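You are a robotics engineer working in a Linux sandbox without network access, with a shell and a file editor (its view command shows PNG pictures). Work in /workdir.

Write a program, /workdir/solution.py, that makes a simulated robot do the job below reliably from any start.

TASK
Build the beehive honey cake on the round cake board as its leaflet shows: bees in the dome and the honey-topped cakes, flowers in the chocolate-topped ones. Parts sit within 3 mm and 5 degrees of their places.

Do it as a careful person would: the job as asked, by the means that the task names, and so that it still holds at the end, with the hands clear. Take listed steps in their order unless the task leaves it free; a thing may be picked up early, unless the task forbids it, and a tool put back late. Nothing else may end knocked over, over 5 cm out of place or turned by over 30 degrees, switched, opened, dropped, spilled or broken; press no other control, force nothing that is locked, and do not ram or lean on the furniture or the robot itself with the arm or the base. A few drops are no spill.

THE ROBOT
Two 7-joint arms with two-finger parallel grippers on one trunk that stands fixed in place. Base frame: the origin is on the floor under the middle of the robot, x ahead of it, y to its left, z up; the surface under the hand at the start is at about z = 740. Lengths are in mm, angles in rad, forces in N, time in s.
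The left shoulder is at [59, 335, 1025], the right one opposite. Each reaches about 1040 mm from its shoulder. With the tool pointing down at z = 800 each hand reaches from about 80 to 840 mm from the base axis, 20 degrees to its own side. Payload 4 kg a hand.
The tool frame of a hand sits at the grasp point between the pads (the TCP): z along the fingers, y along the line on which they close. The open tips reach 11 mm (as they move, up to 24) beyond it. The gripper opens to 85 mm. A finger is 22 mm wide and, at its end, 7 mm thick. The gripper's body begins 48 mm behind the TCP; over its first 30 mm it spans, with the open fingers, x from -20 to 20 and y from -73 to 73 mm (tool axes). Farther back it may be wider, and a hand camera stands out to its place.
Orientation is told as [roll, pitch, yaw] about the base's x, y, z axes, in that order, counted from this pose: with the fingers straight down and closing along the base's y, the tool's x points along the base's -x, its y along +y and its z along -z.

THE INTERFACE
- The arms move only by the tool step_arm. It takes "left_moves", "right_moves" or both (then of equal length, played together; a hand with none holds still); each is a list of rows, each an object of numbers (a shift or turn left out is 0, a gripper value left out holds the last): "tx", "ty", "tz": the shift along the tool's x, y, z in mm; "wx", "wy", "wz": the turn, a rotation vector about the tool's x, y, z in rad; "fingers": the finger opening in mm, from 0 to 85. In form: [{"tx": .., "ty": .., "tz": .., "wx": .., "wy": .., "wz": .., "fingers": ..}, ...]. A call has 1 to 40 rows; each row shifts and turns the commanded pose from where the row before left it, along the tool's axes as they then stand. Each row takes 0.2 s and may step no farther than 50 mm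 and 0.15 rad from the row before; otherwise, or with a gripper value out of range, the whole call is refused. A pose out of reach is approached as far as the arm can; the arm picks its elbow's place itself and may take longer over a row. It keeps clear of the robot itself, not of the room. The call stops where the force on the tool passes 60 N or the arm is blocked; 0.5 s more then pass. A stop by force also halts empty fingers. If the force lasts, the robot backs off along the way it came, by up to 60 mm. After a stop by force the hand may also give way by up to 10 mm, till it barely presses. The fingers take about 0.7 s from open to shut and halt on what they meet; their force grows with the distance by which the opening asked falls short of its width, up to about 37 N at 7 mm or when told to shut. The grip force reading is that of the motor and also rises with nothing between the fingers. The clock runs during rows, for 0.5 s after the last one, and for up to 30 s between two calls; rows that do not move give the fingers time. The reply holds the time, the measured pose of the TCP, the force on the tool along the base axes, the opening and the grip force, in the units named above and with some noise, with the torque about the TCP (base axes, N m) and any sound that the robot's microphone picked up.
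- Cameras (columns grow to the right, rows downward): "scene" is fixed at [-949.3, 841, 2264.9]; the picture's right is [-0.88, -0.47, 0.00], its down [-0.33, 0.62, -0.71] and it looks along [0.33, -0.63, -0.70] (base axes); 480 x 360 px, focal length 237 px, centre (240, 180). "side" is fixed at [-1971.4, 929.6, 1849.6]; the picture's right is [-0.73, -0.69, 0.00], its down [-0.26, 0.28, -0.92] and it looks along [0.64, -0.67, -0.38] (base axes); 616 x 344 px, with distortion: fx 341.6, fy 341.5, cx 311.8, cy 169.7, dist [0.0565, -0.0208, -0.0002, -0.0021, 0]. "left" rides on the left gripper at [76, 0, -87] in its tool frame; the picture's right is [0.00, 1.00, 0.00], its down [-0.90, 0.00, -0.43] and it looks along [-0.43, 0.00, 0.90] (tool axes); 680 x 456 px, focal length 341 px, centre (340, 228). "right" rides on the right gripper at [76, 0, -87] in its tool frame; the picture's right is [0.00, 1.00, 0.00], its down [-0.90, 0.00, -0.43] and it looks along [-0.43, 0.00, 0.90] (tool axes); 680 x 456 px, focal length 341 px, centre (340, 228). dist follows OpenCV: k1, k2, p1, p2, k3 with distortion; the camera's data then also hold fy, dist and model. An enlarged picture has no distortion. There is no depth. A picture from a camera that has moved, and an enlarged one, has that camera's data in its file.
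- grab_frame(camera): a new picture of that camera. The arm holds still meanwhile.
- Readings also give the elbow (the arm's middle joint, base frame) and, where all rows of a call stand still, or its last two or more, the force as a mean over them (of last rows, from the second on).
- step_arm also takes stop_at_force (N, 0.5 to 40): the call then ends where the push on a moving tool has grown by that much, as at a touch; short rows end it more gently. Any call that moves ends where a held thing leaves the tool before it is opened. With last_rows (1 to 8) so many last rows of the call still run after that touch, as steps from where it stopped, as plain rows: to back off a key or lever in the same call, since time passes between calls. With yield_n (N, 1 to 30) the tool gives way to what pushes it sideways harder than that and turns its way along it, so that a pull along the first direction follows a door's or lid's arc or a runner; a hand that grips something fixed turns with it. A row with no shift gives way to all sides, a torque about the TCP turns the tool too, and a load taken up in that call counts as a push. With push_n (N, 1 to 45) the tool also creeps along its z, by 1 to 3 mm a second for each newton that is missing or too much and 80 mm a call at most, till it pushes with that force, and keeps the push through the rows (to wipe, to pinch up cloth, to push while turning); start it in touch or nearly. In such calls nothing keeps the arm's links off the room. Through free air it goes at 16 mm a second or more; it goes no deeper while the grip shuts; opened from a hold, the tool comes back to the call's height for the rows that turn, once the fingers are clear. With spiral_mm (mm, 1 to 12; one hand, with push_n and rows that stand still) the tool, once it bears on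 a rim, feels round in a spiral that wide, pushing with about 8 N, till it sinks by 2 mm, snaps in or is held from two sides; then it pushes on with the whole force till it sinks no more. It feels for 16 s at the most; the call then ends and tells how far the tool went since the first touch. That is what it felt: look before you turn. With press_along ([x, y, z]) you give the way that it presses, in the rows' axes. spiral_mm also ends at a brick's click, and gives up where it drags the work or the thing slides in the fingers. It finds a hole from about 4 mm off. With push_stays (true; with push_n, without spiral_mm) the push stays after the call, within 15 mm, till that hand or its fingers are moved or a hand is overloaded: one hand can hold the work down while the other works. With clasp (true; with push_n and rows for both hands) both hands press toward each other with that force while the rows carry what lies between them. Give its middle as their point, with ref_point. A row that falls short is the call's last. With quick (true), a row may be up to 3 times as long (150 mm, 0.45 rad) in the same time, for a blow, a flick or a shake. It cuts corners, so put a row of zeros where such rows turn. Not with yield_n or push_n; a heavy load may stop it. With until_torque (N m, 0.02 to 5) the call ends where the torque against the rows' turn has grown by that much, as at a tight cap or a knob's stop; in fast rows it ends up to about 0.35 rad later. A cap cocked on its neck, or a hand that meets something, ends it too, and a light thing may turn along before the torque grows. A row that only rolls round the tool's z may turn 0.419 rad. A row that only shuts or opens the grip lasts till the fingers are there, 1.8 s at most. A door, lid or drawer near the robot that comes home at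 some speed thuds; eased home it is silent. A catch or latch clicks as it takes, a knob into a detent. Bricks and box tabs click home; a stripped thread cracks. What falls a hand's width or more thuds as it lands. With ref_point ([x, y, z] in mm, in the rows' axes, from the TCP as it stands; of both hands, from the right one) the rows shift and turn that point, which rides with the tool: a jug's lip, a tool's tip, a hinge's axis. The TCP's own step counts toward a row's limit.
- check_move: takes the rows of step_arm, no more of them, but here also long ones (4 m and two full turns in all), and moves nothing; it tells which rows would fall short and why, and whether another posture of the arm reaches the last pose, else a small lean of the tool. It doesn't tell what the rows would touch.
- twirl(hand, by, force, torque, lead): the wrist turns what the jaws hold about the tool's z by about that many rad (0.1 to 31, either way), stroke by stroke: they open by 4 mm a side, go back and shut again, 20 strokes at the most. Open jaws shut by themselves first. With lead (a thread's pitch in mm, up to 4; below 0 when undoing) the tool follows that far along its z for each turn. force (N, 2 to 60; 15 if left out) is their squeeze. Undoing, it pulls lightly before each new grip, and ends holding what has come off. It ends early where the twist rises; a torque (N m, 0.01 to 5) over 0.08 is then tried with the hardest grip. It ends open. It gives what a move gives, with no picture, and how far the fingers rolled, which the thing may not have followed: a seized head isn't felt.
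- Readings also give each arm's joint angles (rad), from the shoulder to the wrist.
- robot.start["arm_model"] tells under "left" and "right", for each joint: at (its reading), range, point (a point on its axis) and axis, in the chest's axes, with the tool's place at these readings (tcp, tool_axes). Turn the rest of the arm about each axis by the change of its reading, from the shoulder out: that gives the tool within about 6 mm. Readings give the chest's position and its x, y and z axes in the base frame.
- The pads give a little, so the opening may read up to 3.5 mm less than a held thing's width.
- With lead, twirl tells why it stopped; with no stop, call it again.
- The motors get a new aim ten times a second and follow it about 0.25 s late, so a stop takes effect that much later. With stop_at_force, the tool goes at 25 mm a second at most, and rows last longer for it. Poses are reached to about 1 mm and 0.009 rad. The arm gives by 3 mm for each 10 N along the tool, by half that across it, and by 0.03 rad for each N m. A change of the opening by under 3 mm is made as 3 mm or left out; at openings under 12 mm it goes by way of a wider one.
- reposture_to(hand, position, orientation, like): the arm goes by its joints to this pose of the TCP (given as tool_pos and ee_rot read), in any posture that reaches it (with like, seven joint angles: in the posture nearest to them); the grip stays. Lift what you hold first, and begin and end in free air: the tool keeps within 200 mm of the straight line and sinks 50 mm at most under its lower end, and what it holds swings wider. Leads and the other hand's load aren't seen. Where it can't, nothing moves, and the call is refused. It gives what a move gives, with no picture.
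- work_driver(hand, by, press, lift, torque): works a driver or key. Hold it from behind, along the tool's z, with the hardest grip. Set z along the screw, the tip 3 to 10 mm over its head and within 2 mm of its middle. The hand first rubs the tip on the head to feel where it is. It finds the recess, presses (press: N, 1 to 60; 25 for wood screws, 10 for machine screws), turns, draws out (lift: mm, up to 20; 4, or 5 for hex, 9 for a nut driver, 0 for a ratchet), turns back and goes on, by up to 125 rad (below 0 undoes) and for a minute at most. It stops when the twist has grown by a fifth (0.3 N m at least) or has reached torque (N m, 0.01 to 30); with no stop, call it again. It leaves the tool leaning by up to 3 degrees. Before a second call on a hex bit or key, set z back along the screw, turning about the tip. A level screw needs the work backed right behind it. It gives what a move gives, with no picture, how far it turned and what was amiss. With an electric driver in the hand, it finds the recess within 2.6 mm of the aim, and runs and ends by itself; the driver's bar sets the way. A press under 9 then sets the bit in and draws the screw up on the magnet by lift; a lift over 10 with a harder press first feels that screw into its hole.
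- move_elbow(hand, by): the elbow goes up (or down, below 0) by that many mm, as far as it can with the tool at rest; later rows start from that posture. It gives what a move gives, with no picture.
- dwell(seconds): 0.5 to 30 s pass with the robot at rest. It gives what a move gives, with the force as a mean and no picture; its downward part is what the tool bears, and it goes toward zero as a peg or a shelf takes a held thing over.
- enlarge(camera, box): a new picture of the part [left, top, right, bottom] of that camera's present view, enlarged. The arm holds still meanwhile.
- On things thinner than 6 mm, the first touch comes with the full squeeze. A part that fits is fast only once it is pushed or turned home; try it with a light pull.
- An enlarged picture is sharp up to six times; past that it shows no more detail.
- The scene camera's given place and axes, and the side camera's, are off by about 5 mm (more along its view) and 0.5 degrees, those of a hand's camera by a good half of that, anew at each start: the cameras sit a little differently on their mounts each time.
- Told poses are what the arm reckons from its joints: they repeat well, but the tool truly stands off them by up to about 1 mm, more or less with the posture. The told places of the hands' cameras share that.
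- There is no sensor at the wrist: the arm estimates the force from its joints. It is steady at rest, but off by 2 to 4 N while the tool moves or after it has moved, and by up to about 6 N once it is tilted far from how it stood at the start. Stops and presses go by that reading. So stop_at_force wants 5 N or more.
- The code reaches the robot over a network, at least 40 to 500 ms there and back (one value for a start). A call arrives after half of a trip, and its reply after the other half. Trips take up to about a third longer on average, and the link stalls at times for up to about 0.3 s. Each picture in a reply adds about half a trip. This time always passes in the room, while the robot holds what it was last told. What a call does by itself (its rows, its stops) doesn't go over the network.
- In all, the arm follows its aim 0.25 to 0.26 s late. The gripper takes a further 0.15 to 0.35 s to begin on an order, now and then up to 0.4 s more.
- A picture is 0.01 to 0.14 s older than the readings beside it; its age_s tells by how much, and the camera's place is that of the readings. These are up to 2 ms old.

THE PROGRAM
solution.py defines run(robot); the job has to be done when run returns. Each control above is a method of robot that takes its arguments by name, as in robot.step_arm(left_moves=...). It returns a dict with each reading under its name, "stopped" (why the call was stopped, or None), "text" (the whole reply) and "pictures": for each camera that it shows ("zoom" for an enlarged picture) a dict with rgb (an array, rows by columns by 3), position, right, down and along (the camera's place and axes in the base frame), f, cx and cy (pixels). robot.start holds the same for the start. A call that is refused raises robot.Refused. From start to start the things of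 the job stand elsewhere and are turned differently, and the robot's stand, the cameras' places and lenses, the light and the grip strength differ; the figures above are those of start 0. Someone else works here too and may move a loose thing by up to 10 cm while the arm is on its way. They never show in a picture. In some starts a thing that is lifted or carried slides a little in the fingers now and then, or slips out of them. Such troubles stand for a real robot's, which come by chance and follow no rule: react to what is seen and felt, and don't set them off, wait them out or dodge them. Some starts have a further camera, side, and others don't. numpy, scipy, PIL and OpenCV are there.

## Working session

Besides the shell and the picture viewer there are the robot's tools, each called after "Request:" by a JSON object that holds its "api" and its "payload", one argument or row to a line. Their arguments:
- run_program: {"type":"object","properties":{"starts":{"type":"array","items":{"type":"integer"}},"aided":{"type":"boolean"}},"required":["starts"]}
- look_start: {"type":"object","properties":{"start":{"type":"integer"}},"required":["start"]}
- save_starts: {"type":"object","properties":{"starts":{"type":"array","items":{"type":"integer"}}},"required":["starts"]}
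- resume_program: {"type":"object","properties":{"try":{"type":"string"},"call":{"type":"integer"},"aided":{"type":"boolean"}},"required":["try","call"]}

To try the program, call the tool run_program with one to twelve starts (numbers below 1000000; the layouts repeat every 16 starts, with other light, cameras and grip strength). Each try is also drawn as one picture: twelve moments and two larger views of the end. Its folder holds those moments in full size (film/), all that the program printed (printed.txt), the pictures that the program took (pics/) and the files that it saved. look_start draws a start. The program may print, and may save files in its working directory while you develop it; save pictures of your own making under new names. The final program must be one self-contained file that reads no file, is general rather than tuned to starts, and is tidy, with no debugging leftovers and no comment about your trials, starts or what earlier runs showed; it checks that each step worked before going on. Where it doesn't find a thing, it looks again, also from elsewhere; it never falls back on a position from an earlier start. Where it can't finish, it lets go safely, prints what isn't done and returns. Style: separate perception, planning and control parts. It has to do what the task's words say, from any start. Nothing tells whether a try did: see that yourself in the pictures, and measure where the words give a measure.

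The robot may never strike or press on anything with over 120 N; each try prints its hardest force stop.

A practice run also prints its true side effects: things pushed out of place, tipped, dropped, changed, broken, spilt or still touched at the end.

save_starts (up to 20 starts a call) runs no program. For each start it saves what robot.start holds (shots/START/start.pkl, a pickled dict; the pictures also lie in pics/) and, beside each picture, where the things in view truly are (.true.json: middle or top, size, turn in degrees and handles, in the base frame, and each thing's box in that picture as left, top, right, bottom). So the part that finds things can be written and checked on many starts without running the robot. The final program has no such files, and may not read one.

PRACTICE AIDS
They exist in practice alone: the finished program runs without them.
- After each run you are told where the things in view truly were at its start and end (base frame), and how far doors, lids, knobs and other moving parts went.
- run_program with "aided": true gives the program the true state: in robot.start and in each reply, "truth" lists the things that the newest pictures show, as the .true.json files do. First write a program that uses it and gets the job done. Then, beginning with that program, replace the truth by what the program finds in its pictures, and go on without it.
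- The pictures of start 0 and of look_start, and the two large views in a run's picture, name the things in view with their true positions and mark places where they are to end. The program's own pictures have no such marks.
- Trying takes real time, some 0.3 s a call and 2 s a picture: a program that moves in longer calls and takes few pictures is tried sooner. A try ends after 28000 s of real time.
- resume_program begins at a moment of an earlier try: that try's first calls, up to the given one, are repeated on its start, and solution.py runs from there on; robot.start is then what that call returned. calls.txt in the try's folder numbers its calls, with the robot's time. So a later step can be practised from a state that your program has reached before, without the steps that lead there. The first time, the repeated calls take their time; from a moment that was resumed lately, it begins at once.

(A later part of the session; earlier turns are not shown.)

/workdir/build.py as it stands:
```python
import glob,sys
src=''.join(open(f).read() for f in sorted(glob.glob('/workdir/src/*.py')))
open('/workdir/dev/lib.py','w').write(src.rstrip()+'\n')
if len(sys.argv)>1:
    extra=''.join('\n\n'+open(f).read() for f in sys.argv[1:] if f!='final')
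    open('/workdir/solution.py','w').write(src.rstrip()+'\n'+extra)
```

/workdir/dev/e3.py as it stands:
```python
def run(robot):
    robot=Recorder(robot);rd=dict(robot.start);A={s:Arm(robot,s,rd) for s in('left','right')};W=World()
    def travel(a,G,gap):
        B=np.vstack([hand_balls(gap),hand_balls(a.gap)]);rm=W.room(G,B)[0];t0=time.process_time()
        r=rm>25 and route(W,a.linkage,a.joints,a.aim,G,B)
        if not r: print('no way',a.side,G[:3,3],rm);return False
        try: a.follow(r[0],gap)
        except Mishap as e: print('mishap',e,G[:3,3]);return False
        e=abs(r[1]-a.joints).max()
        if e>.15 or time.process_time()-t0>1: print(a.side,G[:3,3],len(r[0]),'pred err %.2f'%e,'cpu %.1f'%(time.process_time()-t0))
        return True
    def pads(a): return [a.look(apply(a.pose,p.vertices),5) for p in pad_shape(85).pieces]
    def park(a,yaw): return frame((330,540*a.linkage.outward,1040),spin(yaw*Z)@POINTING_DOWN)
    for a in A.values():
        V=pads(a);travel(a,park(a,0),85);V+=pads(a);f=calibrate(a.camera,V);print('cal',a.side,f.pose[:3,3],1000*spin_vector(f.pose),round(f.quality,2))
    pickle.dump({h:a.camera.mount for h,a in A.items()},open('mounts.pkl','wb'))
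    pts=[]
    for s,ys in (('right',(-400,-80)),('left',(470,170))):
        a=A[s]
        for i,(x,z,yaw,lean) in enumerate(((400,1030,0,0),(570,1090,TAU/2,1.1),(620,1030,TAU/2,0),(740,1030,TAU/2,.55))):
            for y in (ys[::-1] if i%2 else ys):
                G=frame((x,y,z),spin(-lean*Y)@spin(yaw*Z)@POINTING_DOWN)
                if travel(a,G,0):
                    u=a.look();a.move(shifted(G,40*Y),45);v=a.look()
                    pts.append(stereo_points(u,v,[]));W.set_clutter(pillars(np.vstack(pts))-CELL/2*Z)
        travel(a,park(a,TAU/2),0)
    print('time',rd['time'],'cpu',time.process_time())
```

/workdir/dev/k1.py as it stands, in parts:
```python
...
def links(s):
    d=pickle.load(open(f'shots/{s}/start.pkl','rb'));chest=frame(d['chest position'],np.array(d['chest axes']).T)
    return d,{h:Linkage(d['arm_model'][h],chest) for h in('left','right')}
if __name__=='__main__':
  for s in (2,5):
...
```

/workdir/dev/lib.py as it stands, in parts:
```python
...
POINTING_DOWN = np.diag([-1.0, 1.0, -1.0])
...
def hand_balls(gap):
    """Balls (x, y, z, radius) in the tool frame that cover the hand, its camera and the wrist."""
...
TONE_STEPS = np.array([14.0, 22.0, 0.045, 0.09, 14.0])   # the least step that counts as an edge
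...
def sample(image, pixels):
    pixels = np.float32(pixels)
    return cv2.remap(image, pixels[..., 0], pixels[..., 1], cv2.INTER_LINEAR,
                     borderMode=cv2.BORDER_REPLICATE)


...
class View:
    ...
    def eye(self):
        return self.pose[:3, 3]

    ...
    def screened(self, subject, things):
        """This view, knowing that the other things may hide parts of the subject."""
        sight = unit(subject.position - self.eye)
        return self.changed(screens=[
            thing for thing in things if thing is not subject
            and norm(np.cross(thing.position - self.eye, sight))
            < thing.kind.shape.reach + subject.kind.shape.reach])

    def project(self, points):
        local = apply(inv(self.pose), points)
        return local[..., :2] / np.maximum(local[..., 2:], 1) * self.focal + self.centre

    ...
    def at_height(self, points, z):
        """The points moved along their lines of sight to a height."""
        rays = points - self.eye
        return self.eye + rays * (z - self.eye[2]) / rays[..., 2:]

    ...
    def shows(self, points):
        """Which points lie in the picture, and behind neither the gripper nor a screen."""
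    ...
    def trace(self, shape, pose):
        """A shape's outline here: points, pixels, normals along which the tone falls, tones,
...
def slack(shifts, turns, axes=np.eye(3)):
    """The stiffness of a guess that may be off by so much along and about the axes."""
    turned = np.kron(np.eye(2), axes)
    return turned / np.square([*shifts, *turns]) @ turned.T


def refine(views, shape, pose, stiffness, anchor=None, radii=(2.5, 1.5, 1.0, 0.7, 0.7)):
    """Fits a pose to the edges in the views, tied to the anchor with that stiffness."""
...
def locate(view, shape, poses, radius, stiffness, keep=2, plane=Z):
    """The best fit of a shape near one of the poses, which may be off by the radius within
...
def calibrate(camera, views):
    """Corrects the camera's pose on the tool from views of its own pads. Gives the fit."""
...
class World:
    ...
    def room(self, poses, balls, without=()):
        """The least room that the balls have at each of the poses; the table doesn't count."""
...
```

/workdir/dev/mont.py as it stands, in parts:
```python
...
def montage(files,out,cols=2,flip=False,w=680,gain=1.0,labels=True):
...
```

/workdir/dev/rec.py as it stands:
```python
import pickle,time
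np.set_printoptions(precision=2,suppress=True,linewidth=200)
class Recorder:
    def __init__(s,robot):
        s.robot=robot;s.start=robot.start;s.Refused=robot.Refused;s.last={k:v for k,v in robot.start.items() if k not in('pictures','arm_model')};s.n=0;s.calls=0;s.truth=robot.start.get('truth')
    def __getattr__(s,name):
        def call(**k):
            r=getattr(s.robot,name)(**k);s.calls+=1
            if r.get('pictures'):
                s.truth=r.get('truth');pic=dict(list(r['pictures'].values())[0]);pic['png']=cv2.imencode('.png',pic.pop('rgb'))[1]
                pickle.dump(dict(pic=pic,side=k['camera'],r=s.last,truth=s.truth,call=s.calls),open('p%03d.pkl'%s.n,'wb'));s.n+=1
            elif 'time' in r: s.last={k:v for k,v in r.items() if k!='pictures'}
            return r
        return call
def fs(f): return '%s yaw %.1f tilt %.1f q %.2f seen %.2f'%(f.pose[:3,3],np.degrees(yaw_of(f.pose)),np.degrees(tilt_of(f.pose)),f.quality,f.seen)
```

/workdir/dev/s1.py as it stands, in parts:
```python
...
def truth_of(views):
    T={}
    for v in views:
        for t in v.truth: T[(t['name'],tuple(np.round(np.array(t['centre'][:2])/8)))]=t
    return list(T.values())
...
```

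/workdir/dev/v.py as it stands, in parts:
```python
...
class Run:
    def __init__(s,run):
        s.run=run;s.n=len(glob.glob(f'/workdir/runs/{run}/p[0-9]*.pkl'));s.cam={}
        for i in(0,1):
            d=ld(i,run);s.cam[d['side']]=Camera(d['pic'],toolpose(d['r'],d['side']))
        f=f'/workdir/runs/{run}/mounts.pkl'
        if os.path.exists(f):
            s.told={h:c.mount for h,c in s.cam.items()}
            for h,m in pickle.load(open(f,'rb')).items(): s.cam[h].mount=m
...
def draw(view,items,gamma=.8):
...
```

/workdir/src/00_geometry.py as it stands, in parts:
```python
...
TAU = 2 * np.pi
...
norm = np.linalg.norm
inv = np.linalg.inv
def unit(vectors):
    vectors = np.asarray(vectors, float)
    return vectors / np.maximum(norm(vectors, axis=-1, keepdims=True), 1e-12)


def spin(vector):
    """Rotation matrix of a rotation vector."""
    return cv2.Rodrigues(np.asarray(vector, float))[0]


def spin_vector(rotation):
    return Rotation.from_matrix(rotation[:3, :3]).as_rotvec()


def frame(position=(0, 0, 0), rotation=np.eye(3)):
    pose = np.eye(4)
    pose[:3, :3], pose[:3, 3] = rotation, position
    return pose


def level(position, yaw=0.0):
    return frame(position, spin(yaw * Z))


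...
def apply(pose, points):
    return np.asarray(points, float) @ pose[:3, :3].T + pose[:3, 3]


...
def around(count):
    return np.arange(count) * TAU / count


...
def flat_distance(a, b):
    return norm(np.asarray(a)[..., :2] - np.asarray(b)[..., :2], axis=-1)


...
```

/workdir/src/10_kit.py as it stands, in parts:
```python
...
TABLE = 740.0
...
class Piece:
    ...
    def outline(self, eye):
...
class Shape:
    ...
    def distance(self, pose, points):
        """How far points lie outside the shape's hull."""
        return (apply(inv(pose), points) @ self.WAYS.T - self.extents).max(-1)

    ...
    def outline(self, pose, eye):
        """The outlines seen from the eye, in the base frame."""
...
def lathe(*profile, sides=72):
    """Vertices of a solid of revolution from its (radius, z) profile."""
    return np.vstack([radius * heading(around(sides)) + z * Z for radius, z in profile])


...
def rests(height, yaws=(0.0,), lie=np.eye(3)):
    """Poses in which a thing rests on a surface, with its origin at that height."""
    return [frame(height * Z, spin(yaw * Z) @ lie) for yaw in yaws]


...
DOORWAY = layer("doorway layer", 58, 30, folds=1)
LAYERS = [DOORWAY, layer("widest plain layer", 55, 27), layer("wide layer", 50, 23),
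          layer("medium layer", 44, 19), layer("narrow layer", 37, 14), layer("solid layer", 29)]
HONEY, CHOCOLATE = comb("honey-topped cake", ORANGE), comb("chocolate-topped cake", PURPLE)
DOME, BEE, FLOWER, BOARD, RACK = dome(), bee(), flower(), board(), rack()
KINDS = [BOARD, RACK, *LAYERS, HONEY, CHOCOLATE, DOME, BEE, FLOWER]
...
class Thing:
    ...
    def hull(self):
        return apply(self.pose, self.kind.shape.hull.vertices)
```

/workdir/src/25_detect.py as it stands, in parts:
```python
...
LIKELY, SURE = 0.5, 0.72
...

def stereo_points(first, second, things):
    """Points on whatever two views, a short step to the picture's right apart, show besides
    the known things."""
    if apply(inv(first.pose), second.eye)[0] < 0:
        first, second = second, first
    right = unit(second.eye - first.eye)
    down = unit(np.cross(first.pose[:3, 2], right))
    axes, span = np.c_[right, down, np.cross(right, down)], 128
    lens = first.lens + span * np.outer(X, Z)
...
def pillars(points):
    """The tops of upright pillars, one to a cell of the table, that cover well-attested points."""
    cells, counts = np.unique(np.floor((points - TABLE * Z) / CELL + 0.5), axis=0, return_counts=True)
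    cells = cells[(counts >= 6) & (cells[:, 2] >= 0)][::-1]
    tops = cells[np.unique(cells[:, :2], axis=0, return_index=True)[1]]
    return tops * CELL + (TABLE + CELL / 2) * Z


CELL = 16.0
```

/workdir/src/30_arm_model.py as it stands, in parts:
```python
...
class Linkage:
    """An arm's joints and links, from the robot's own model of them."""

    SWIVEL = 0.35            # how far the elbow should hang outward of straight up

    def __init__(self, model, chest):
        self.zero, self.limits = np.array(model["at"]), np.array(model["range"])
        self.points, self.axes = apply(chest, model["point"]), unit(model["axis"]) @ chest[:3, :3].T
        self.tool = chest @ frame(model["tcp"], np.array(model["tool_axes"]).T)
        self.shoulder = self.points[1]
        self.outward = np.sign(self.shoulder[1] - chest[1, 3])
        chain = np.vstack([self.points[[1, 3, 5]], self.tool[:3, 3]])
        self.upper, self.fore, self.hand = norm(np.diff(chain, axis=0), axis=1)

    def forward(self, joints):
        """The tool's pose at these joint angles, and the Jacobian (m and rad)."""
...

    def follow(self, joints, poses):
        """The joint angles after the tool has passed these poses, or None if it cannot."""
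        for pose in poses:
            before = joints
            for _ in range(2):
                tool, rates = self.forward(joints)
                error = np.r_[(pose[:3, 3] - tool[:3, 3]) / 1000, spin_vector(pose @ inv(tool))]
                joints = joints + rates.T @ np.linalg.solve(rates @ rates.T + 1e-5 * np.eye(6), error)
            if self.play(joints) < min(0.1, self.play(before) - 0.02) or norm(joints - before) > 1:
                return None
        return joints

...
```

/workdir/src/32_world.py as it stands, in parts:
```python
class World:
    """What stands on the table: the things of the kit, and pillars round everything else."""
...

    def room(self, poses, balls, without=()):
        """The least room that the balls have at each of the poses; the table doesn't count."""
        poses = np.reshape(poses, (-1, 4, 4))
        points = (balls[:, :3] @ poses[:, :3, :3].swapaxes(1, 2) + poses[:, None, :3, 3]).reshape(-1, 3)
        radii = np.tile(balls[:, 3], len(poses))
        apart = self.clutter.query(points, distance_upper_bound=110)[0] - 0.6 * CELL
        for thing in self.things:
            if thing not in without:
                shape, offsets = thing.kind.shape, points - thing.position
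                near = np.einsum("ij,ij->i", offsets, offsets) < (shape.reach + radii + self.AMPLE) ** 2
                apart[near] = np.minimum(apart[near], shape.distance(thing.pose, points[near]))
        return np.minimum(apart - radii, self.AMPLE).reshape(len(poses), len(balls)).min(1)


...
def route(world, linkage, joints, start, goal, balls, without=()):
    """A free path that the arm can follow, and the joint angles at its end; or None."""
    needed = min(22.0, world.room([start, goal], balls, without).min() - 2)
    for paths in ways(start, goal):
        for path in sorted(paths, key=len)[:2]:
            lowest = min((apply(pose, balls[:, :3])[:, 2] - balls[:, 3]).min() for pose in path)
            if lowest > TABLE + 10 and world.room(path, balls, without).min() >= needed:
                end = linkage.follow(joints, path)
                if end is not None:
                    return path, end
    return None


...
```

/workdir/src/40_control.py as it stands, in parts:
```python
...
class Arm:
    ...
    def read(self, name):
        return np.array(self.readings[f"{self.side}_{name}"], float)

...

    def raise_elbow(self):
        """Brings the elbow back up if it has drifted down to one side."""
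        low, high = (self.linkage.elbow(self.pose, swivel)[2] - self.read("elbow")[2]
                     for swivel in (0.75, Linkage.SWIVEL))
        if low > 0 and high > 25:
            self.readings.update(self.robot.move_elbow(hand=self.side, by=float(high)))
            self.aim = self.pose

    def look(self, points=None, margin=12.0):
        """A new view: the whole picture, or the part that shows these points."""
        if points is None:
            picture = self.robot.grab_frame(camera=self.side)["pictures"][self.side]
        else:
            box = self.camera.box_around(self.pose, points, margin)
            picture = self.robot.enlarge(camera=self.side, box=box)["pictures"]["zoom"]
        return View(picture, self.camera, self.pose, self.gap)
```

```bash
cd /workdir && python3 - <<'E'
p='src/30_arm_model.py';s=open(p).read()
i=s.index("    def follow(");
s=s[:i]+'''    def follow(self, joints, poses, margin):
        """The joint angles after the tool has passed these poses, or None if a joint would
        come nearer to its limit than the margin."""
        margin = min(margin, self.play(joints) - 0.05)
        for pose in poses:
            before = joints
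            for _ in range(2):
                tool, rates = self.forward(joints)
                error = np.r_[(pose[:3, 3] - tool[:3, 3]) / 1000, spin_vector(pose @ inv(tool))]
                joints = joints + rates.T @ np.linalg.solve(rates @ rates.T + 1e-5 * np.eye(6), error)
            if self.play(joints) < margin or norm(joints - before) > 1:
                return None
        return joints

    def play(self, joints):
        """How far the joints are from their limits, and the elbow and the wrist from straight."""
        return min(*(joints - self.limits[:, 0]), *(self.limits[:, 1] - joints),
                   joints[3] - 0.1, joints[5] - 0.05)

    def strain(self, tools):
        """How awkward these tool poses are with the elbow up: 0 at ease, infinite out of reach."""
        span = tools[..., :3, 3] - self.hand * tools[..., :3, 2] - self.shoulder
        length, along = norm(span, axis=-1, keepdims=True), unit(span)
        foot = (self.upper ** 2 - self.fore ** 2 + length ** 2) / (2 * length)
        up = unit(Z - along * along[..., 2:])
        forearm = unit(span - foot * along - up * np.sqrt(np.maximum(self.upper ** 2 - foot ** 2, 0)))
        x, y, z = np.einsum("...i,...ij->j...", forearm, tools[..., :3, :3])
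        hinges = (unit(np.cross(forearm, tools[..., :3, 2])) * np.cross(up, along)).sum(-1)
        stretch = length[..., 0] / (self.upper + self.fore)
        terms = [(stretch, (0.4, 0.5, 0.9, 0.96, 0.982), (1.5, 0, 0, 0.5, 1.5)),
                 (np.arctan2(np.hypot(x, y), z), (0.3, 0.7, 1.6, 1.85), (1.5, 0, 0, 1.5)),
                 (abs(np.arctan2(y, x)), (0, 2.0, 2.7), (0, 0.2, 1.5)),
                 (hinges, (-0.7, 0, 1.01), (1, 0, 0)),
                 (span[..., 0], (130, 200, 1000), (1, 0, 0))]
        return sum(np.interp(*term, left=np.inf, right=np.inf) for term in terms)


'''
s=s.replace('''    SWIVEL = 0.35            # how far the elbow should hang outward of straight up

''','')
s=s.replace('''        self.outward = np.sign(self.shoulder[1] - chest[1, 3])
''','''        self.home = np.array([0.65 * np.sign(self.shoulder[1]), 0.12, 0, 1.72, 0, 1.3, 0])
''')
open(p,'w').write(s)
p='src/32_world.py';s=open(p).read()
s=s.replace("balls, without=()):\n    \"\"\"A free","balls, without=(), margin=0.05):\n    \"\"\"A free").replace("linkage.follow(joints, path)","linkage.follow(joints, path, margin)")
open(p,'w').write(s)
p='src/40_control.py';s=open(p).read()
i=s.index("    def raise_elbow");j=s.index("    def look")
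s=s[:i]+'''    def go_home(self):
        """Goes by the joints to the resting posture; the hand has to be in free air."""
        home = self.linkage.home
        if abs(self.joints - home).max() > 0.3:
            pose = self.linkage.forward(home)[0]
            angles = Rotation.from_matrix(pose[:3, :3] @ POINTING_DOWN).as_euler("xyz")
            self.readings.update(self.robot.reposture_to(
                hand=self.side, position=pose[:3, 3].tolist(), orientation=angles.tolist(),
                like=home.tolist()))
            self.aim = self.pose

'''+s[j:]
open(p,'w').write(s)
p='dev/e3.py';s=open(p).read()
s=s.replace("    def park(a,yaw): return frame((330,540*a.linkage.outward,1040),spin(yaw*Z)@POINTING_DOWN)\n","")
s=s.replace("travel(a,park(a,0),85)","a.go_home();a.follow([]);print(a.joints,a.pose[:3,3])").replace("travel(a,park(a,TAU/2),0)","travel(a,a.linkage.forward(a.linkage.home)[0],0);print(a.joints);a.go_home()")
s=s.replace("((400,1030,0,0),(570,1090,TAU/2,1.1),(620,1030,TAU/2,0),(740,1030,TAU/2,.55))","((440,1030,TAU/2,0),(640,1150,TAU/2,.7),(610,1030,TAU/2,.12),(740,1030,TAU/2,.55))")
open(p,'w').write(s)
E
python3 build.py dev/rec.py dev/e3.py; cat > dev/k2.py <<'E'
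from dev.k1 import *
d,L=links(2);W=World()
for h,ys in (('right',(-400,-80)),('left',(470,170))):
    l=L[h];q=l.home;P=l.forward(q)[0];print(P.round(2))
    for i,(x,z,yaw,lean) in enumerate(((440,1030,TAU/2,0),(640,1150,TAU/2,.7),(610,1030,TAU/2,.12),(740,1030,TAU/2,.55))):
        for y in (ys[::-1] if i%2 else ys):
            G=frame((x,y,z),spin(-lean*Y)@spin(yaw*Z)@POINTING_DOWN);r=route(W,l,q,P,G,hand_balls(0))
            print(h,x,y,l.strain(G).round(1),r and (len(r[0]),r[1]))
            if r: q=r[1];P=G
rng=np.random.default_rng(0);l=L['right'];q=l.home;P=l.forward(q)[0];n=bad=0;t0=time.time();sw=[]
while n<150:
    G=frame((rng.uniform(320,960),rng.uniform(-470,300),rng.uniform(820,900)),spin(rng.uniform(0,TAU)*Z)@spin(-rng.choice([0,0,.4,.8,1.0])*Y)@spin(TAU/2*Z)@POINTING_DOWN)
    if l.strain(G)>1.5: continue
    n+=1;r=route(W,l,q,P,G,hand_balls(30),margin=.15)
    if r: q=r[1];P=G;sw.append(q[2])
    else: bad+=1;print('fail',q,G[:3,3].round(),G[:3,2],l.strain(G).round(1),bool(route(W,l,l.home,l.forward(l.home)[0],G,hand_balls(30),margin=.15)))
    if n%8==0: q=l.home;P=l.forward(q)[0]
print(bad,n,time.time()-t0,np.percentile(np.abs(sw),[50,90,100]))
E
python3 -m dev.k2
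```

```text
[[   0.8    -0.6     0.    342.71]
 [  -0.6    -0.8    -0.   -543.14]
 [   0.     -0.     -1.   1049.44]
 [   0.      0.      0.      1.  ]]
right 440 -400 0.0 (5, array([-0.38,  0.22, -0.24,  1.67,  0.05,  1.26,  0.13]))
right 440 -80 0.1 (9, array([ 0.29,  0.4 , -0.44,  1.45,  0.17,  1.33, -0.73]))
right 640 -80 0.1 (6, array([ 0.38,  0.37, -0.3 ,  1.32,  0.62,  0.95, -0.86]))
right 640 -400 0.0 (9, array([-0.46,  0.2 , -0.34,  1.54, -0.04,  0.71,  0.17]))
right 610 -400 0.0 (5, array([-0.29,  0.54, -0.27,  1.22,  0.14,  1.29,  0.03]))
right 610 -80 0.0 (9, array([ 0.33,  0.68, -0.27,  0.97,  0.23,  1.41, -0.56]))
right 740 -80 0.1 (4, array([ 0.37,  0.69, -0.17,  1.06,  0.43,  0.93, -0.65]))
right 740 -400 0.0 (9, array([-0.34,  0.58, -0.36,  1.29,  0.22,  0.75, -0.03]))
[[   0.8    -0.6     0.    340.95]
 [  -0.6    -0.8    -0.    114.84]
 [   0.      0.     -1.   1049.3 ]
 [   0.      0.      0.      1.  ]]
left 440 470 0.0 (10, array([ 0.01,  0.26,  0.48,  1.63, -0.12,  1.28,  0.49]))
left 440 170 0.0 (8, array([ 0.59,  0.27,  0.25,  1.6 , -0.07,  1.28, -0.32]))
left 640 170 0.1 (6, array([ 0.64,  0.25,  0.33,  1.48,  0.21,  0.77, -0.45]))
left 640 470 0.0 (8, array([-0.1 ,  0.23,  0.33,  1.51, -0.46,  0.81,  0.61]))
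left 610 470 0.0 (5, array([-0.06,  0.56,  0.39,  1.17, -0.26,  1.33,  0.43]))
left 610 170 0.0 (8, array([ 0.49,  0.58,  0.37,  1.15, -0.18,  1.33, -0.16]))
left 740 170 0.0 (4, array([ 0.52,  0.62,  0.41,  1.23, -0.15,  0.8 , -0.17]))
left 740 470 0.0 (8, array([-0.15,  0.59,  0.21,  1.25, -0.37,  0.81,  0.48]))
fail [-0.34  1.26 -0.41  0.41  0.13  1.19  0.73] [ 738. -259.  876.] [ 0.67 -0.25 -0.7 ] 1.1 True
fail [-0.68  1.43 -1.1   0.72  0.21  0.71  1.16] [610. 138. 894.] [ 0.59 -0.41 -0.7 ] 1.0 True
2 150 2.304837226867676 [0.61 1.32 1.67]
```

```bash
cd /workdir && python3 - <<'E'
p='src/30_arm_model.py';s=open(p).read()
s=s.replace('''        self.home = np.array([0.65 * np.sign(self.shoulder[1]), 0.12, 0, 1.72, 0, 1.3, 0])
''','')
s=s.replace('''    def __init__(self, model, chest):''','''    home = np.array([-0.65, 0.12, 0, 1.72, 0, 1.3, 0])   # at rest to the side, the elbow up

    def __init__(self, model, chest):''')
open(p,'w').write(s)
p='dev/e3.py';s=open(p).read()
s=s.replace(";print(a.joints,a.pose[:3,3])","").replace("print(a.joints);","").replace("print('cal',a.side,f.pose[:3,3],1000*spin_vector(f.pose),round(f.quality,2))","print('cal %.2f'%f.quality,end=' ')")
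open(p,'w').write(s)
E
python3 build.py dev/rec.py dev/e3.py; python3 -m dev.k2 | sed -n 13,24p
```

```text
[[   0.8     0.61    0.    342.3 ]
 [   0.61   -0.8     0.    543.23]
 [   0.      0.     -1.   1049.3 ]
 [   0.      0.      0.      1.  ]]
left 440 470 0.0 (5, array([-0.49,  0.26, -0.18,  1.61,  0.05,  1.27,  0.31]))
left 440 170 0.0 (8, array([ 0.1 ,  0.3 , -0.4 ,  1.59,  0.12,  1.28, -0.51]))
left 640 170 0.1 (6, array([ 0.17,  0.26, -0.3 ,  1.46,  0.49,  0.83, -0.66]))
left 640 470 0.0 (8, array([-0.61,  0.25, -0.34,  1.49, -0.17,  0.76,  0.4 ]))
left 610 470 0.0 (5, array([-0.39,  0.57, -0.23,  1.16,  0.1 ,  1.31,  0.18]))
left 610 170 0.0 (8, array([ 0.17,  0.58, -0.25,  1.13,  0.18,  1.33, -0.4 ]))
left 740 170 0.0 (4, array([ 0.21,  0.61, -0.16,  1.22,  0.35,  0.82, -0.49]))
left 740 470 0.0 (8, array([-0.46,  0.62, -0.37,  1.23,  0.14,  0.78,  0.15]))
```

Request:
{"api": "run_program", "payload": {
  "starts": [3,5,8,9],
  "aided": true
}}

```text
start 3: the program ran to its end; ended at 90 s after 80 calls; force stops 0; side effects: none; picture: runs/010_start3/film.png
truly, at the start (base frame, mm): round cake board middle [655.0, 0.0, 753.0], turned -90.0 degrees; doorway cake layer middle [427.0, 326.0, 748.0], turned -157.0 degrees; widest plain cake layer middle [740.0, 211.0, 748.0], turned -88.0 degrees; wide cake layer middle [621.0, 393.0, 748.0], turned -91.0 degrees; medium cake layer middle [593.0, 249.0, 748.0], turned -103.0 degrees; narrow cake layer middle [770.0, -184.0, 748.0], turned -84.0 degrees; solid cake layer middle [724.0, -401.0, 748.0], turned 123.0 degrees; glazed cake dome middle [782.0, -301.0, 751.0], turned -10.0 degrees; honey-topped comb cake middle [362.0, -307.0, 756.0], turned 141.0 degrees; chocolate-topped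 comb cake middle [680.0, -176.0, 756.0], turned -63.0 degrees; honey-topped comb cake middle [885.0, -325.0, 756.0], turned 142.0 degrees; chocolate-topped comb cake middle [372.0, -412.0, 756.0], turned -9.0 degrees; honey-topped comb cake middle [714.0, -311.0, 756.0], turned -94.0 degrees; chocolate-topped comb cake middle [398.0, -219.0, 756.0], turned -30.0 degrees; sugar bee middle [479.0, 46.0, 747.0], turned -78.0 degrees; sugar flower middle [465.0, -16.0, 756.0], turned -18.0 degrees
truly, at the end (base frame, mm): round cake board middle [655.0, 0.0, 753.0], turned -90.0 degrees; doorway cake layer middle [427.0, 326.0, 748.0], turned -157.0 degrees; widest plain cake layer middle [740.0, 211.0, 748.0], turned -88.0 degrees; wide cake layer middle [621.0, 393.0, 748.0], turned -91.0 degrees; medium cake layer middle [593.0, 249.0, 748.0], turned -103.0 degrees; narrow cake layer middle [770.0, -184.0, 748.0], turned -84.0 degrees; solid cake layer middle [724.0, -401.0, 748.0], turned 123.0 degrees; honey-topped comb cake middle [362.0, -307.0, 756.0], turned 141.0 degrees; chocolate-topped comb cake middle [680.0, -176.0, 756.0], turned -63.0 degrees; honey-topped comb cake middle [885.0, -325.0, 756.0], turned 142.0 degrees; chocolate-topped comb cake middle [372.0, -412.0, 756.0], turned -9.0 degrees; honey-topped comb cake middle [714.0, -311.0, 756.0], turned -94.0 degrees; chocolate-topped comb cake middle [398.0, -219.0, 756.0], turned -30.0 degrees; sugar bee middle [517.0, -294.0, 747.0], turned 160.0 degrees; star die middle [355.0, -628.0, 763.0], turned -90.0 degrees; flower die middle [435.0, -628.0, 763.0], turned -90.0 degrees
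cal 0.74 cal 0.82 time 90.3 cpu 4.947188182

start 5: the program ran to its end; ended at 113 s after 80 calls; force stops 0; side effects: none; picture: runs/010_start5/film.png
truly, at the start (base frame, mm): round cake board middle [641.0, 156.0, 753.0], turned -89.0 degrees; doorway cake layer middle [590.0, 532.0, 748.0], turned 87.0 degrees; widest plain cake layer middle [716.0, 365.0, 748.0], turned -78.0 degrees; wide cake layer middle [754.0, 507.0, 748.0], turned -93.0 degrees; medium cake layer middle [559.0, 382.0, 748.0], turned -66.0 degrees; narrow cake layer middle [964.0, -122.0, 748.0], turned -156.0 degrees; solid cake layer middle [847.0, -294.0, 748.0], turned 8.0 degrees; glazed cake dome middle [684.0, -202.0, 751.0], turned -120.0 degrees; honey-topped comb cake middle [464.0, 118.0, 756.0], turned 98.0 degrees; chocolate-topped comb cake middle [678.0, -60.0, 756.0], turned 140.0 degrees; honey-topped comb cake middle [767.0, -69.0, 756.0], turned 166.0 degrees; chocolate-topped comb cake middle [611.0, -177.0, 756.0], turned -84.0 degrees; honey-topped comb cake middle [437.0, -145.0, 756.0], turned -145.0 degrees; chocolate-topped comb cake middle [429.0, -348.0, 756.0], turned 43.0 degrees; sugar bee middle [681.0, -266.0, 747.0], turned -53.0 degrees; sugar flower middle [598.0, -260.0, 756.0], turned -4.0 degrees
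truly, at the end (base frame, mm): round cake board middle [641.0, 156.0, 753.0], turned -89.0 degrees; doorway cake layer middle [590.0, 532.0, 748.0], turned 87.0 degrees; widest plain cake layer middle [716.0, 365.0, 748.0], turned -78.0 degrees; wide cake layer middle [754.0, 507.0, 748.0], turned -93.0 degrees; medium cake layer middle [559.0, 382.0, 748.0], turned -66.0 degrees; narrow cake layer middle [964.0, -122.0, 748.0], turned -156.0 degrees; solid cake layer middle [847.0, -294.0, 748.0], turned 8.0 degrees; glazed cake dome middle [684.0, -202.0, 751.0], turned -120.0 degrees; honey-topped comb cake middle [464.0, 118.0, 756.0], turned 98.0 degrees; chocolate-topped comb cake middle [678.0, -60.0, 756.0], turned 140.0 degrees; honey-topped comb cake middle [767.0, -69.0, 756.0], turned 166.0 degrees; chocolate-topped comb cake middle [611.0, -177.0, 756.0], turned -84.0 degrees; honey-topped comb cake middle [437.0, -145.0, 756.0], turned -145.0 degrees; chocolate-topped comb cake middle [429.0, -348.0, 756.0], turned 43.0 degrees; sugar bee middle [474.0, -212.0, 747.0], turned 91.0 degrees; star die middle [355.0, -478.0, 763.0], turned -90.0 degrees
cal 0.89 cal 0.84 time 113.3 cpu 4.736772097

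start 8: the program ran to its end; ended at 99 s after 80 calls; force stops 0; side effects: none; picture: runs/010_start8/film.png
truly, at the start (base frame, mm): round cake board middle [676.0, 217.0, 753.0], turned -91.0 degrees; doorway cake layer middle [487.0, 579.0, 748.0], turned -73.0 degrees; widest plain cake layer middle [746.0, 424.0, 748.0], turned 3.0 degrees; wide cake layer middle [718.0, 560.0, 748.0], turned -87.0 degrees; medium cake layer middle [447.0, 359.0, 748.0], turned -141.0 degrees; narrow cake layer middle [789.0, 8.0, 748.0], turned -90.0 degrees; solid cake layer middle [734.0, -102.0, 748.0], turned 98.0 degrees; glazed cake dome middle [871.0, -191.0, 751.0], turned 53.0 degrees; honey-topped comb cake middle [694.0, 23.0, 756.0], turned 106.0 degrees; chocolate-topped comb cake middle [365.0, -153.0, 756.0], turned 31.0 degrees; honey-topped comb cake middle [614.0, -261.0, 756.0], turned -169.0 degrees; chocolate-topped comb cake middle [619.0, -151.0, 756.0], turned -138.0 degrees; honey-topped comb cake middle [920.0, -94.0, 756.0], turned -124.0 degrees; chocolate-topped comb cake middle [760.0, -183.0, 756.0], turned 57.0 degrees; sugar bee middle [369.0, 72.0, 747.0], turned -29.0 degrees; sugar flower middle [433.0, 261.0, 756.0], turned -4.0 degrees
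truly, at the end (base frame, mm): round cake board middle [676.0, 217.0, 753.0], turned -91.0 degrees; doorway cake layer middle [487.0, 579.0, 748.0], turned -73.0 degrees; widest plain cake layer middle [746.0, 424.0, 748.0], turned 3.0 degrees; wide cake layer middle [718.0, 560.0, 748.0], turned -87.0 degrees; medium cake layer middle [447.0, 359.0, 748.0], turned -141.0 degrees; narrow cake layer middle [789.0, 8.0, 748.0], turned -90.0 degrees; solid cake layer middle [734.0, -102.0, 748.0], turned 98.0 degrees; honey-topped comb cake middle [694.0, 23.0, 756.0], turned 106.0 degrees; chocolate-topped comb cake middle [365.0, -153.0, 756.0], turned 31.0 degrees; honey-topped comb cake middle [614.0, -261.0, 756.0], turned -169.0 degrees; chocolate-topped comb cake middle [619.0, -151.0, 756.0], turned -138.0 degrees; honey-topped comb cake middle [920.0, -94.0, 756.0], turned -124.0 degrees; chocolate-topped comb cake middle [760.0, -183.0, 756.0], turned 57.0 degrees; sugar bee middle [369.0, 72.0, 747.0], turned -29.0 degrees; sugar bee middle [371.0, 13.0, 747.0], turned 155.0 degrees; barrel lid middle [340.0, -525.0, 751.0], turned -90.0 degrees
cal 0.81 cal 0.83 time 99.1 cpu 4.829002781

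start 9: the program ran to its end; ended at 125 s after 80 calls; force stops 0; side effects: none; picture: runs/010_start9/film.png
truly, at the start (base frame, mm): round cake board middle [655.0, 150.0, 753.0], turned -90.0 degrees; doorway cake layer middle [404.0, 486.0, 748.0], turned -83.0 degrees; widest plain cake layer middle [613.0, 392.0, 748.0], turned -89.0 degrees; wide cake layer middle [854.0, 494.0, 748.0], turned -77.0 degrees; medium cake layer middle [430.0, 342.0, 748.0], turned -113.0 degrees; narrow cake layer middle [792.0, -358.0, 748.0], turned 23.0 degrees; solid cake layer middle [806.0, -147.0, 748.0], turned -69.0 degrees; glazed cake dome middle [777.0, -241.0, 751.0], turned -171.0 degrees; honey-topped comb cake middle [621.0, -50.0, 756.0], turned -114.0 degrees; chocolate-topped comb cake middle [700.0, -88.0, 756.0], turned -103.0 degrees; honey-topped comb cake middle [696.0, -169.0, 756.0], turned 10.0 degrees; chocolate-topped comb cake middle [466.0, 31.0, 756.0], turned 29.0 degrees; honey-topped comb cake middle [463.0, -120.0, 756.0], turned -153.0 degrees; chocolate-topped comb cake middle [918.0, -141.0, 756.0], turned 12.0 degrees; sugar bee middle [638.0, -238.0, 747.0], turned -119.0 degrees; sugar flower middle [780.0, -22.0, 756.0], turned -20.0 degrees
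truly, at the end (base frame, mm): round cake board middle [655.0, 150.0, 753.0], turned -90.0 degrees; doorway cake layer middle [404.0, 486.0, 748.0], turned -83.0 degrees; widest plain cake layer middle [613.0, 392.0, 748.0], turned -89.0 degrees; wide cake layer middle [854.0, 494.0, 748.0], turned -77.0 degrees; medium cake layer middle [430.0, 342.0, 748.0], turned -113.0 degrees; narrow cake layer middle [792.0, -358.0, 748.0], turned 23.0 degrees; solid cake layer middle [806.0, -147.0, 748.0], turned -69.0 degrees; glazed cake dome middle [777.0, -241.0, 751.0], turned -171.0 degrees; honey-topped comb cake middle [621.0, -50.0, 756.0], turned -114.0 degrees; chocolate-topped comb cake middle [700.0, -88.0, 756.0], turned -103.0 degrees; honey-topped comb cake middle [696.0, -169.0, 756.0], turned 10.0 degrees; chocolate-topped comb cake middle [466.0, 31.0, 756.0], turned 29.0 degrees; honey-topped comb cake middle [463.0, -120.0, 756.0], turned -153.0 degrees; chocolate-topped comb cake middle [918.0, -141.0, 756.0], turned 12.0 degrees; sugar bee middle [459.0, -197.0, 747.0], turned -9.0 degrees; sugar bee middle [614.0, -317.0, 747.0], turned -106.0 degrees
cal 0.80 cal 0.82 time 125.0 cpu 4.631467285
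```

```bash
cd /workdir && python3 - <<'E'
p='src/25_detect.py';s=open(p).read()
i=s.index("def stereo_points")
new='''LIKELY, SURE = 0.48, 0.7     # fit qualities from which a thing is believed, and taken for certain
CELL = 12.0


def resting(kind):
    """The stiffness of a guess at a thing that rests on a known surface."""
    tilt = 0.1 if kind.tip else 0.003
    return slack((5, 5, 0.5), (tilt, tilt, 0.3 if kind.folds and kind is not DOORWAY else 1e-3))


def overlap(first, second):
    """Whether two things would take up the same room."""
    return any(one.kind.shape.distance(one.pose, other.hull.mean(0)) < 2
               for one, other in ((first, second), (second, first)))


def overhead(view, tone, z, grain):
    """One tone of the view laid out on a level grid: its origin, the tone and what is seen."""
    size = int(2.6 * (view.eye[2] - z) / grain)
    origin = np.array([*(view.eye[:2] - size * grain / 2), z])
    to_picture = view.lens @ view.pose[:3, :3].T @ np.c_[grain * X, grain * Y, origin - view.eye]
    blur = max(0.3, 0.6 * grain * view.focal / (view.eye[2] - z))
    laid, seen = (cv2.warpPerspective(image, to_picture, (size, size),
                                      flags=cv2.WARP_INVERSE_MAP | cv2.INTER_LINEAR)
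                  for image in (cv2.GaussianBlur(view.tones[..., tone], (0, 0), blur), view.clear))
    return origin, laid / TONE_STEPS[tone], cv2.erode(seen, np.ones((5, 5), np.uint8))


def spot(view, kind, floor):
    """Where the view shows something like the kind's cue: (score, level pose on the floor)."""
    grain, cue = np.clip(kind.radius / 16, 2, 5), kind.cue
    origin, tone, seen = overhead(view, cue.tone, floor + cue.centre[2], grain)
    slopes = np.dstack(np.gradient(np.float32(tone), axis=(1, 0)))
    slopes *= (seen / (np.hypot(slopes[..., 0], slopes[..., 1]) + 0.2))[..., None]
    points, tangents, falling, _ = cue.outline(1e4 * Z)
    normals = np.cross(tangents, Z)
    normals *= np.sign((normals * falling).sum(1, keepdims=True)) / len(points)
    half = int(norm(points[:, :2], axis=1).max() / grain) + 2
    yaws, scores = around(90)[:45] if kind is RACK else [0.0], []
    for yaw in yaws:
        stencil, turn = np.zeros((2 * half + 1, 2 * half + 1, 2), np.float32), spin(yaw * Z).T[:, :2]
        columns, rows = (points @ turn / grain + half).round().astype(int).T
        np.add.at(stencil, (rows, columns), -normals @ turn)
        scores.append(sum(cv2.filter2D(slopes[..., i], -1, stencil[..., i]) for i in (0, 1)))
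    score, best = np.max(scores, axis=0), np.argmax(scores, axis=0)
    peaks = (score > 0.25) & (score == cv2.dilate(score, np.ones((half + 3,) * 2)))
    return [(score[row, column], level((*(origin[:2] + grain * np.array([column, row])), floor),
                                       yaws[best[row, column]]))
            for row, column in np.argwhere(peaks)]


def coloured_like(view, kind, place):
    """Whether the inside of the kind's cue at this place has the colour of its kind."""
    if kind in (BOARD, RACK):
        return True
    radii = np.linspace(kind.bore + 2, 0.8 * kind.radius, 4)
    inside = apply(place, lathe(*((radius, kind.cue.centre[2]) for radius in radii), sides=16))
    red, green, blue = np.log(sample(view.rgb, view.project(inside)[None])[0] / view.grey).T
    if kind is FLOWER:
        return np.mean((red - green > 0.08) & (green - blue < 0.06)) > 0.2
    if kind is BEE:
        return np.mean((red - green < 0.25) & (green - blue > 0.2)) > 0.2
    if kind is CHOCOLATE:
        return np.mean((red - green > 0.08) & (red - blue < 0.75) & (red < 0.25)) > 0.5
    if kind in LAYERS:
        return np.mean((red - green < 0.2) & (abs(red - blue - 0.26) < 0.2) & (green > -0.2)) > 0.7
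    return np.mean((red - green > 0.1) & (green - blue > 0.2) & (red > -0.1)) > 0.6


def fit_cue(view, views, kind, place, known):
    """Fits a kind's shape where one view shows its cue, then to the nearest views."""
    middle, poses = apply(place, kind.cue.centre), [place @ rest for rest in kind.rests]
    if kind.tip:
        poses = [frame(view.at_height(middle, pose[2, 3]), pose[:3, :3]) for pose in poses]
    guess = Thing(kind, poses[0])
    fit = locate(view.screened(guess, known), kind.shape, poses, 4 + kind.radius / 12,
                 resting(kind), keep=3 if kind.tip else 1)
    if fit.quality < LIKELY - 0.1 or fit.seen < 0.5:
        return fit._replace(quality=0.0)
    views = (other.screened(guess, known) for other in
             sorted(views, key=lambda other: norm(other.eye - middle) / other.focal))
    views = list(itertools.islice(
        (other for other in views if other.trace(kind.shape, fit.pose)[4] > 0.5), 4))
    return refine(views, kind.shape, fit.pose, resting(kind), radii=(3, 2, 1.5))


def detect(views, kinds, known=(), floor=TABLE):
    """The things of these kinds that rest on the floor, besides the known ones, and no more of
    a kind than the kit has."""
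    rated, sure = [], list(known)

    def fits_among(thing, things):
        return (sum(other.kind is thing.kind for other in things) < thing.kind.count
                and not any(overlap(thing, other) for other in things))

    for kind in kinds:
        cues = [(score, place, view) for view in views for score, place in spot(view, kind, floor)]
        tried = []
        for _, place, view in sorted(cues, key=lambda cue: -cue[0]):
            if (len(tried) < 3 * kind.count + 4 and coloured_like(view, kind, place)
                    and sum(norm(place[:3, 3] - other) < 15 for other in tried) < 2
                    and fits_among(Thing(kind, place @ kind.rests[0]), sure)):
                tried.append(place[:3, 3])
                fit = fit_cue(view, views, kind, place, sure)
                rated.append((fit.quality, Thing(kind, fit.pose)))
                if fit.quality > SURE and fits_among(rated[-1][1], sure):
                    sure.append(rated[-1][1])
    found = []
    for quality, thing in sorted(rated, key=lambda entry: -entry[0] - entry[1].kind.radius / 400):
        if quality > LIKELY and fits_among(thing, [*known, *found]):
            found.append(thing)
    return found


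'''
s=new+s[i:]
s=s.replace('''CELL = 16.0

''','')
s=s.replace("return tops * CELL + (TABLE + CELL / 2) * Z","return tops * CELL + TABLE * Z").replace("(cells[:, 2] >= 0)","(cells[:, 2] >= 1)")
open(p,'w').write(s)
E
cat > dev/s2.py <<'E'
from dev.s1 import *
import dev.lib as lib
def survey_views(run):
    R=Run(run);V=[R[i] for i in range(R.n)]
    if not hasattr(R,'told'):
        for h in R.cam: calibrate(R.cam[h],[v for v in V if v.side==h and v.focal>400])
        pickle.dump({h:c.mount for h,c in R.cam.items()},open(f'runs/{run}/mounts.pkl','wb'))
    return [v for v in V[2:] if v.focal<400],truth_of(V)
if __name__=='__main__':
  log=[];fc=lib.fit_cue
  def spy(view,views,kind,place,known):
    f=fc(view,views,kind,place,known);log.append((kind,f,view.i));return f
  lib.fit_cue=spy
  for run in sys.argv[1:]:
    S,T=survey_views(run);log.clear();t0=time.time();things=detect([v for v in S[::2] if v.tool[2,3]<1060],KINDS);dt=time.time()-t0
    q={id(f.pose):f.quality for k,f,i in log};E=[]
    for u in T:
        c=[t for t in things if NAME.get(u['name']) is t.kind]
        if c:
            e=min((mid(t)-u['centre'] for t in c),key=norm);E.append(e)
            if norm(e)>4: print('  BAD',u['name'],u['centre'],u['tilt'],e)
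    print(run,'%.0fs'%dt,len(log),'missing',[k.name for k in KINDS for _ in range(k.count-sum(t.kind is k for t in things))],'bias',np.median(E,0))
    print('  q',' '.join('%s:%s'%(k.name.replace('sugar ','')[:3],'/'.join('%.0f'%(100*q[id(t.pose)]) for t in things if t.kind is k)) for k in KINDS))
    print('  false',[(k.name[:9],f.pose[:2,3].round().tolist(),round(f.quality,2),i) for k,f,i in log if f.quality>.4 and not any(t.kind is k and flat_distance(t.position,f.pose[:3,3])<15 for t in things)])
    pts=np.vstack([stereo_points(a,b,things) for a,b in zip(S[::2],S[1::2])])
    pickle.dump(dict(things=[(KINDS.index(t.kind),t.pose) for t in things],pts=np.float32(pts),truth=T),open(f'runs/{run}/world.pkl','wb'))
E
python3 build.py; (python3 -m dev.s2 008_start0 008_start1 010_start3 > /tmp/a.txt 2>&1 &  python3 -m dev.s2 010_start5 010_start8 010_start9 > /tmp/b.txt 2>&1; wait); cat /tmp/a.txt /tmp/b.txt
```

```text
008_start0 11s 53 missing [] bias [ 0.58  0.56 -0.78]
  q boa:85 rac:92 doo:100 wid:96 wid:100 med:99 nar:95 sol:87 hon:87/78/63 cho:83/74/66 dom:86 bee:79/75/74/72 flo:59/56/49
  false []
008_start1 15s 66 missing [] bias [1.08 1.06 0.33]
  q boa:77 rac:62 doo:95 wid:89 wid:96 med:96 nar:63 sol:73 hon:80/65/64 cho:83/77/72 dom:75 bee:68/68/60/58 flo:68/66/57
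  false [('sugar flo', [790.0, -707.0], np.float64(0.56), 14)]
010_start3 14s 44 missing [] bias [ 0.41 -0.34 -0.38]
  q boa:98 rac:89 doo:95 wid:86 wid:100 med:90 nar:94 sol:94 hon:91/90/79 cho:86/85/76 dom:91 bee:92/80/79/69 flo:57/56/55
  false [('sugar bee', [353.0, -632.0], np.float64(0.47), 10), ('sugar flo', [713.0, 504.0], np.float64(0.4), 38)]
010_start5 10s 32 missing [] bias [ 0.1  -0.05 -0.58]
  q boa:92 rac:95 doo:100 wid:100 wid:100 med:100 nar:76 sol:100 hon:88/83/78 cho:93/87/84 dom:86 bee:89/82/79/78 flo:59/59/49
  false []
010_start8 13s 44 missing [] bias [ 0.09  0.46 -1.17]
  q boa:91 rac:98 doo:100 wid:97 wid:100 med:99 nar:92 sol:91 hon:96/87/77 cho:98/94/88 dom:72 bee:81/80/80/67 flo:59/59/50
  false []
010_start9 9s 34 missing ['narrow layer', 'solid layer'] bias [ 0.25  0.68 -0.38]
  q boa:84 rac:87 doo:82 wid:100 wid:95 med:88 nar: sol: hon:79/79/76 cho:88/85/76 dom:78 bee:87/82/82/81 flo:80/78/72
  false []
```

```bash
cd /workdir && cat > dev/s3.py <<'E'
from dev.s2 import *
S,T=survey_views('010_start9');ims=[]
for v in S[::2]:
    if v.side=='right' and v.tool[2,3]<1060 and v.tool[0,3]>600:
        for k,p in((LAYERS[4],(792,-358)),(LAYERS[5],(806,-147))):
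            P=level((*p,740))
            if v.shows(P[None,:3,3])[0]:
                c=np.log(sample(v.rgb,v.project(apply(P,[[20,0,16],[0,-20,16],[0,-55,0],[-55,0,0]]))[None])[0]/v.grey)
                print(v.i,k.name,coloured_like(v,k,P),c.round(2).tolist(),[(round(float(s),2)) for s,q in spot(v,k,740) if flat_distance(q[:3,3],p)<10],fs(refine([v],k.shape,P,resting(k))))
        ims.append(draw(v,[]))
montage(ims,'view/a.png',cols=2,w=560)
E
python3 -m dev.s3
```

```text
22 narrow layer False [[0.4399999976158142, 0.4099999964237213, 0.3799999952316284], [0.4399999976158142, 0.4099999964237213, 0.3799999952316284], [0.029999999329447746, 0.029999999329447746, 0.019999999552965164], [0.07999999821186066, 0.07000000029802322, 0.07000000029802322]] [0.93] [ 792.32 -357.14  739.86] yaw -0.0 tilt 0.0 q 1.00 seen 0.99
22 solid layer False [[0.4300000071525574, 0.4000000059604645, 0.3700000047683716], [0.41999998688697815, 0.4000000059604645, 0.36000001430511475], [0.10000000149011612, 0.10000000149011612, 0.10999999940395355], [0.11999999731779099, 0.10999999940395355, 0.11999999731779099]] [0.93] [ 806.9  -145.85  739.65] yaw -0.0 tilt 0.0 q 1.00 seen 0.98
24 narrow layer False [[0.46000000834465027, 0.4300000071525574, 0.4099999964237213], [0.46000000834465027, 0.4399999976158142, 0.4000000059604645], [0.05999999865889549, 0.05000000074505806, 0.05000000074505806], [0.11999999731779099, 0.10999999940395355, 0.11999999731779099]] [0.72] [ 792.77 -357.04  739.69] yaw -0.0 tilt 0.0 q 1.00 seen 0.93
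24 solid layer False [[0.49000000953674316, 0.46000000834465027, 0.41999998688697815], [0.49000000953674316, 0.46000000834465027, 0.41999998688697815], [0.1599999964237213, 0.1599999964237213, 0.17000000178813934], [0.17000000178813934, 0.1599999964237213, 0.17000000178813934]] [0.93] [ 806.95 -145.36  740.07] yaw 0.0 tilt 0.1 q 1.00 seen 0.98
```

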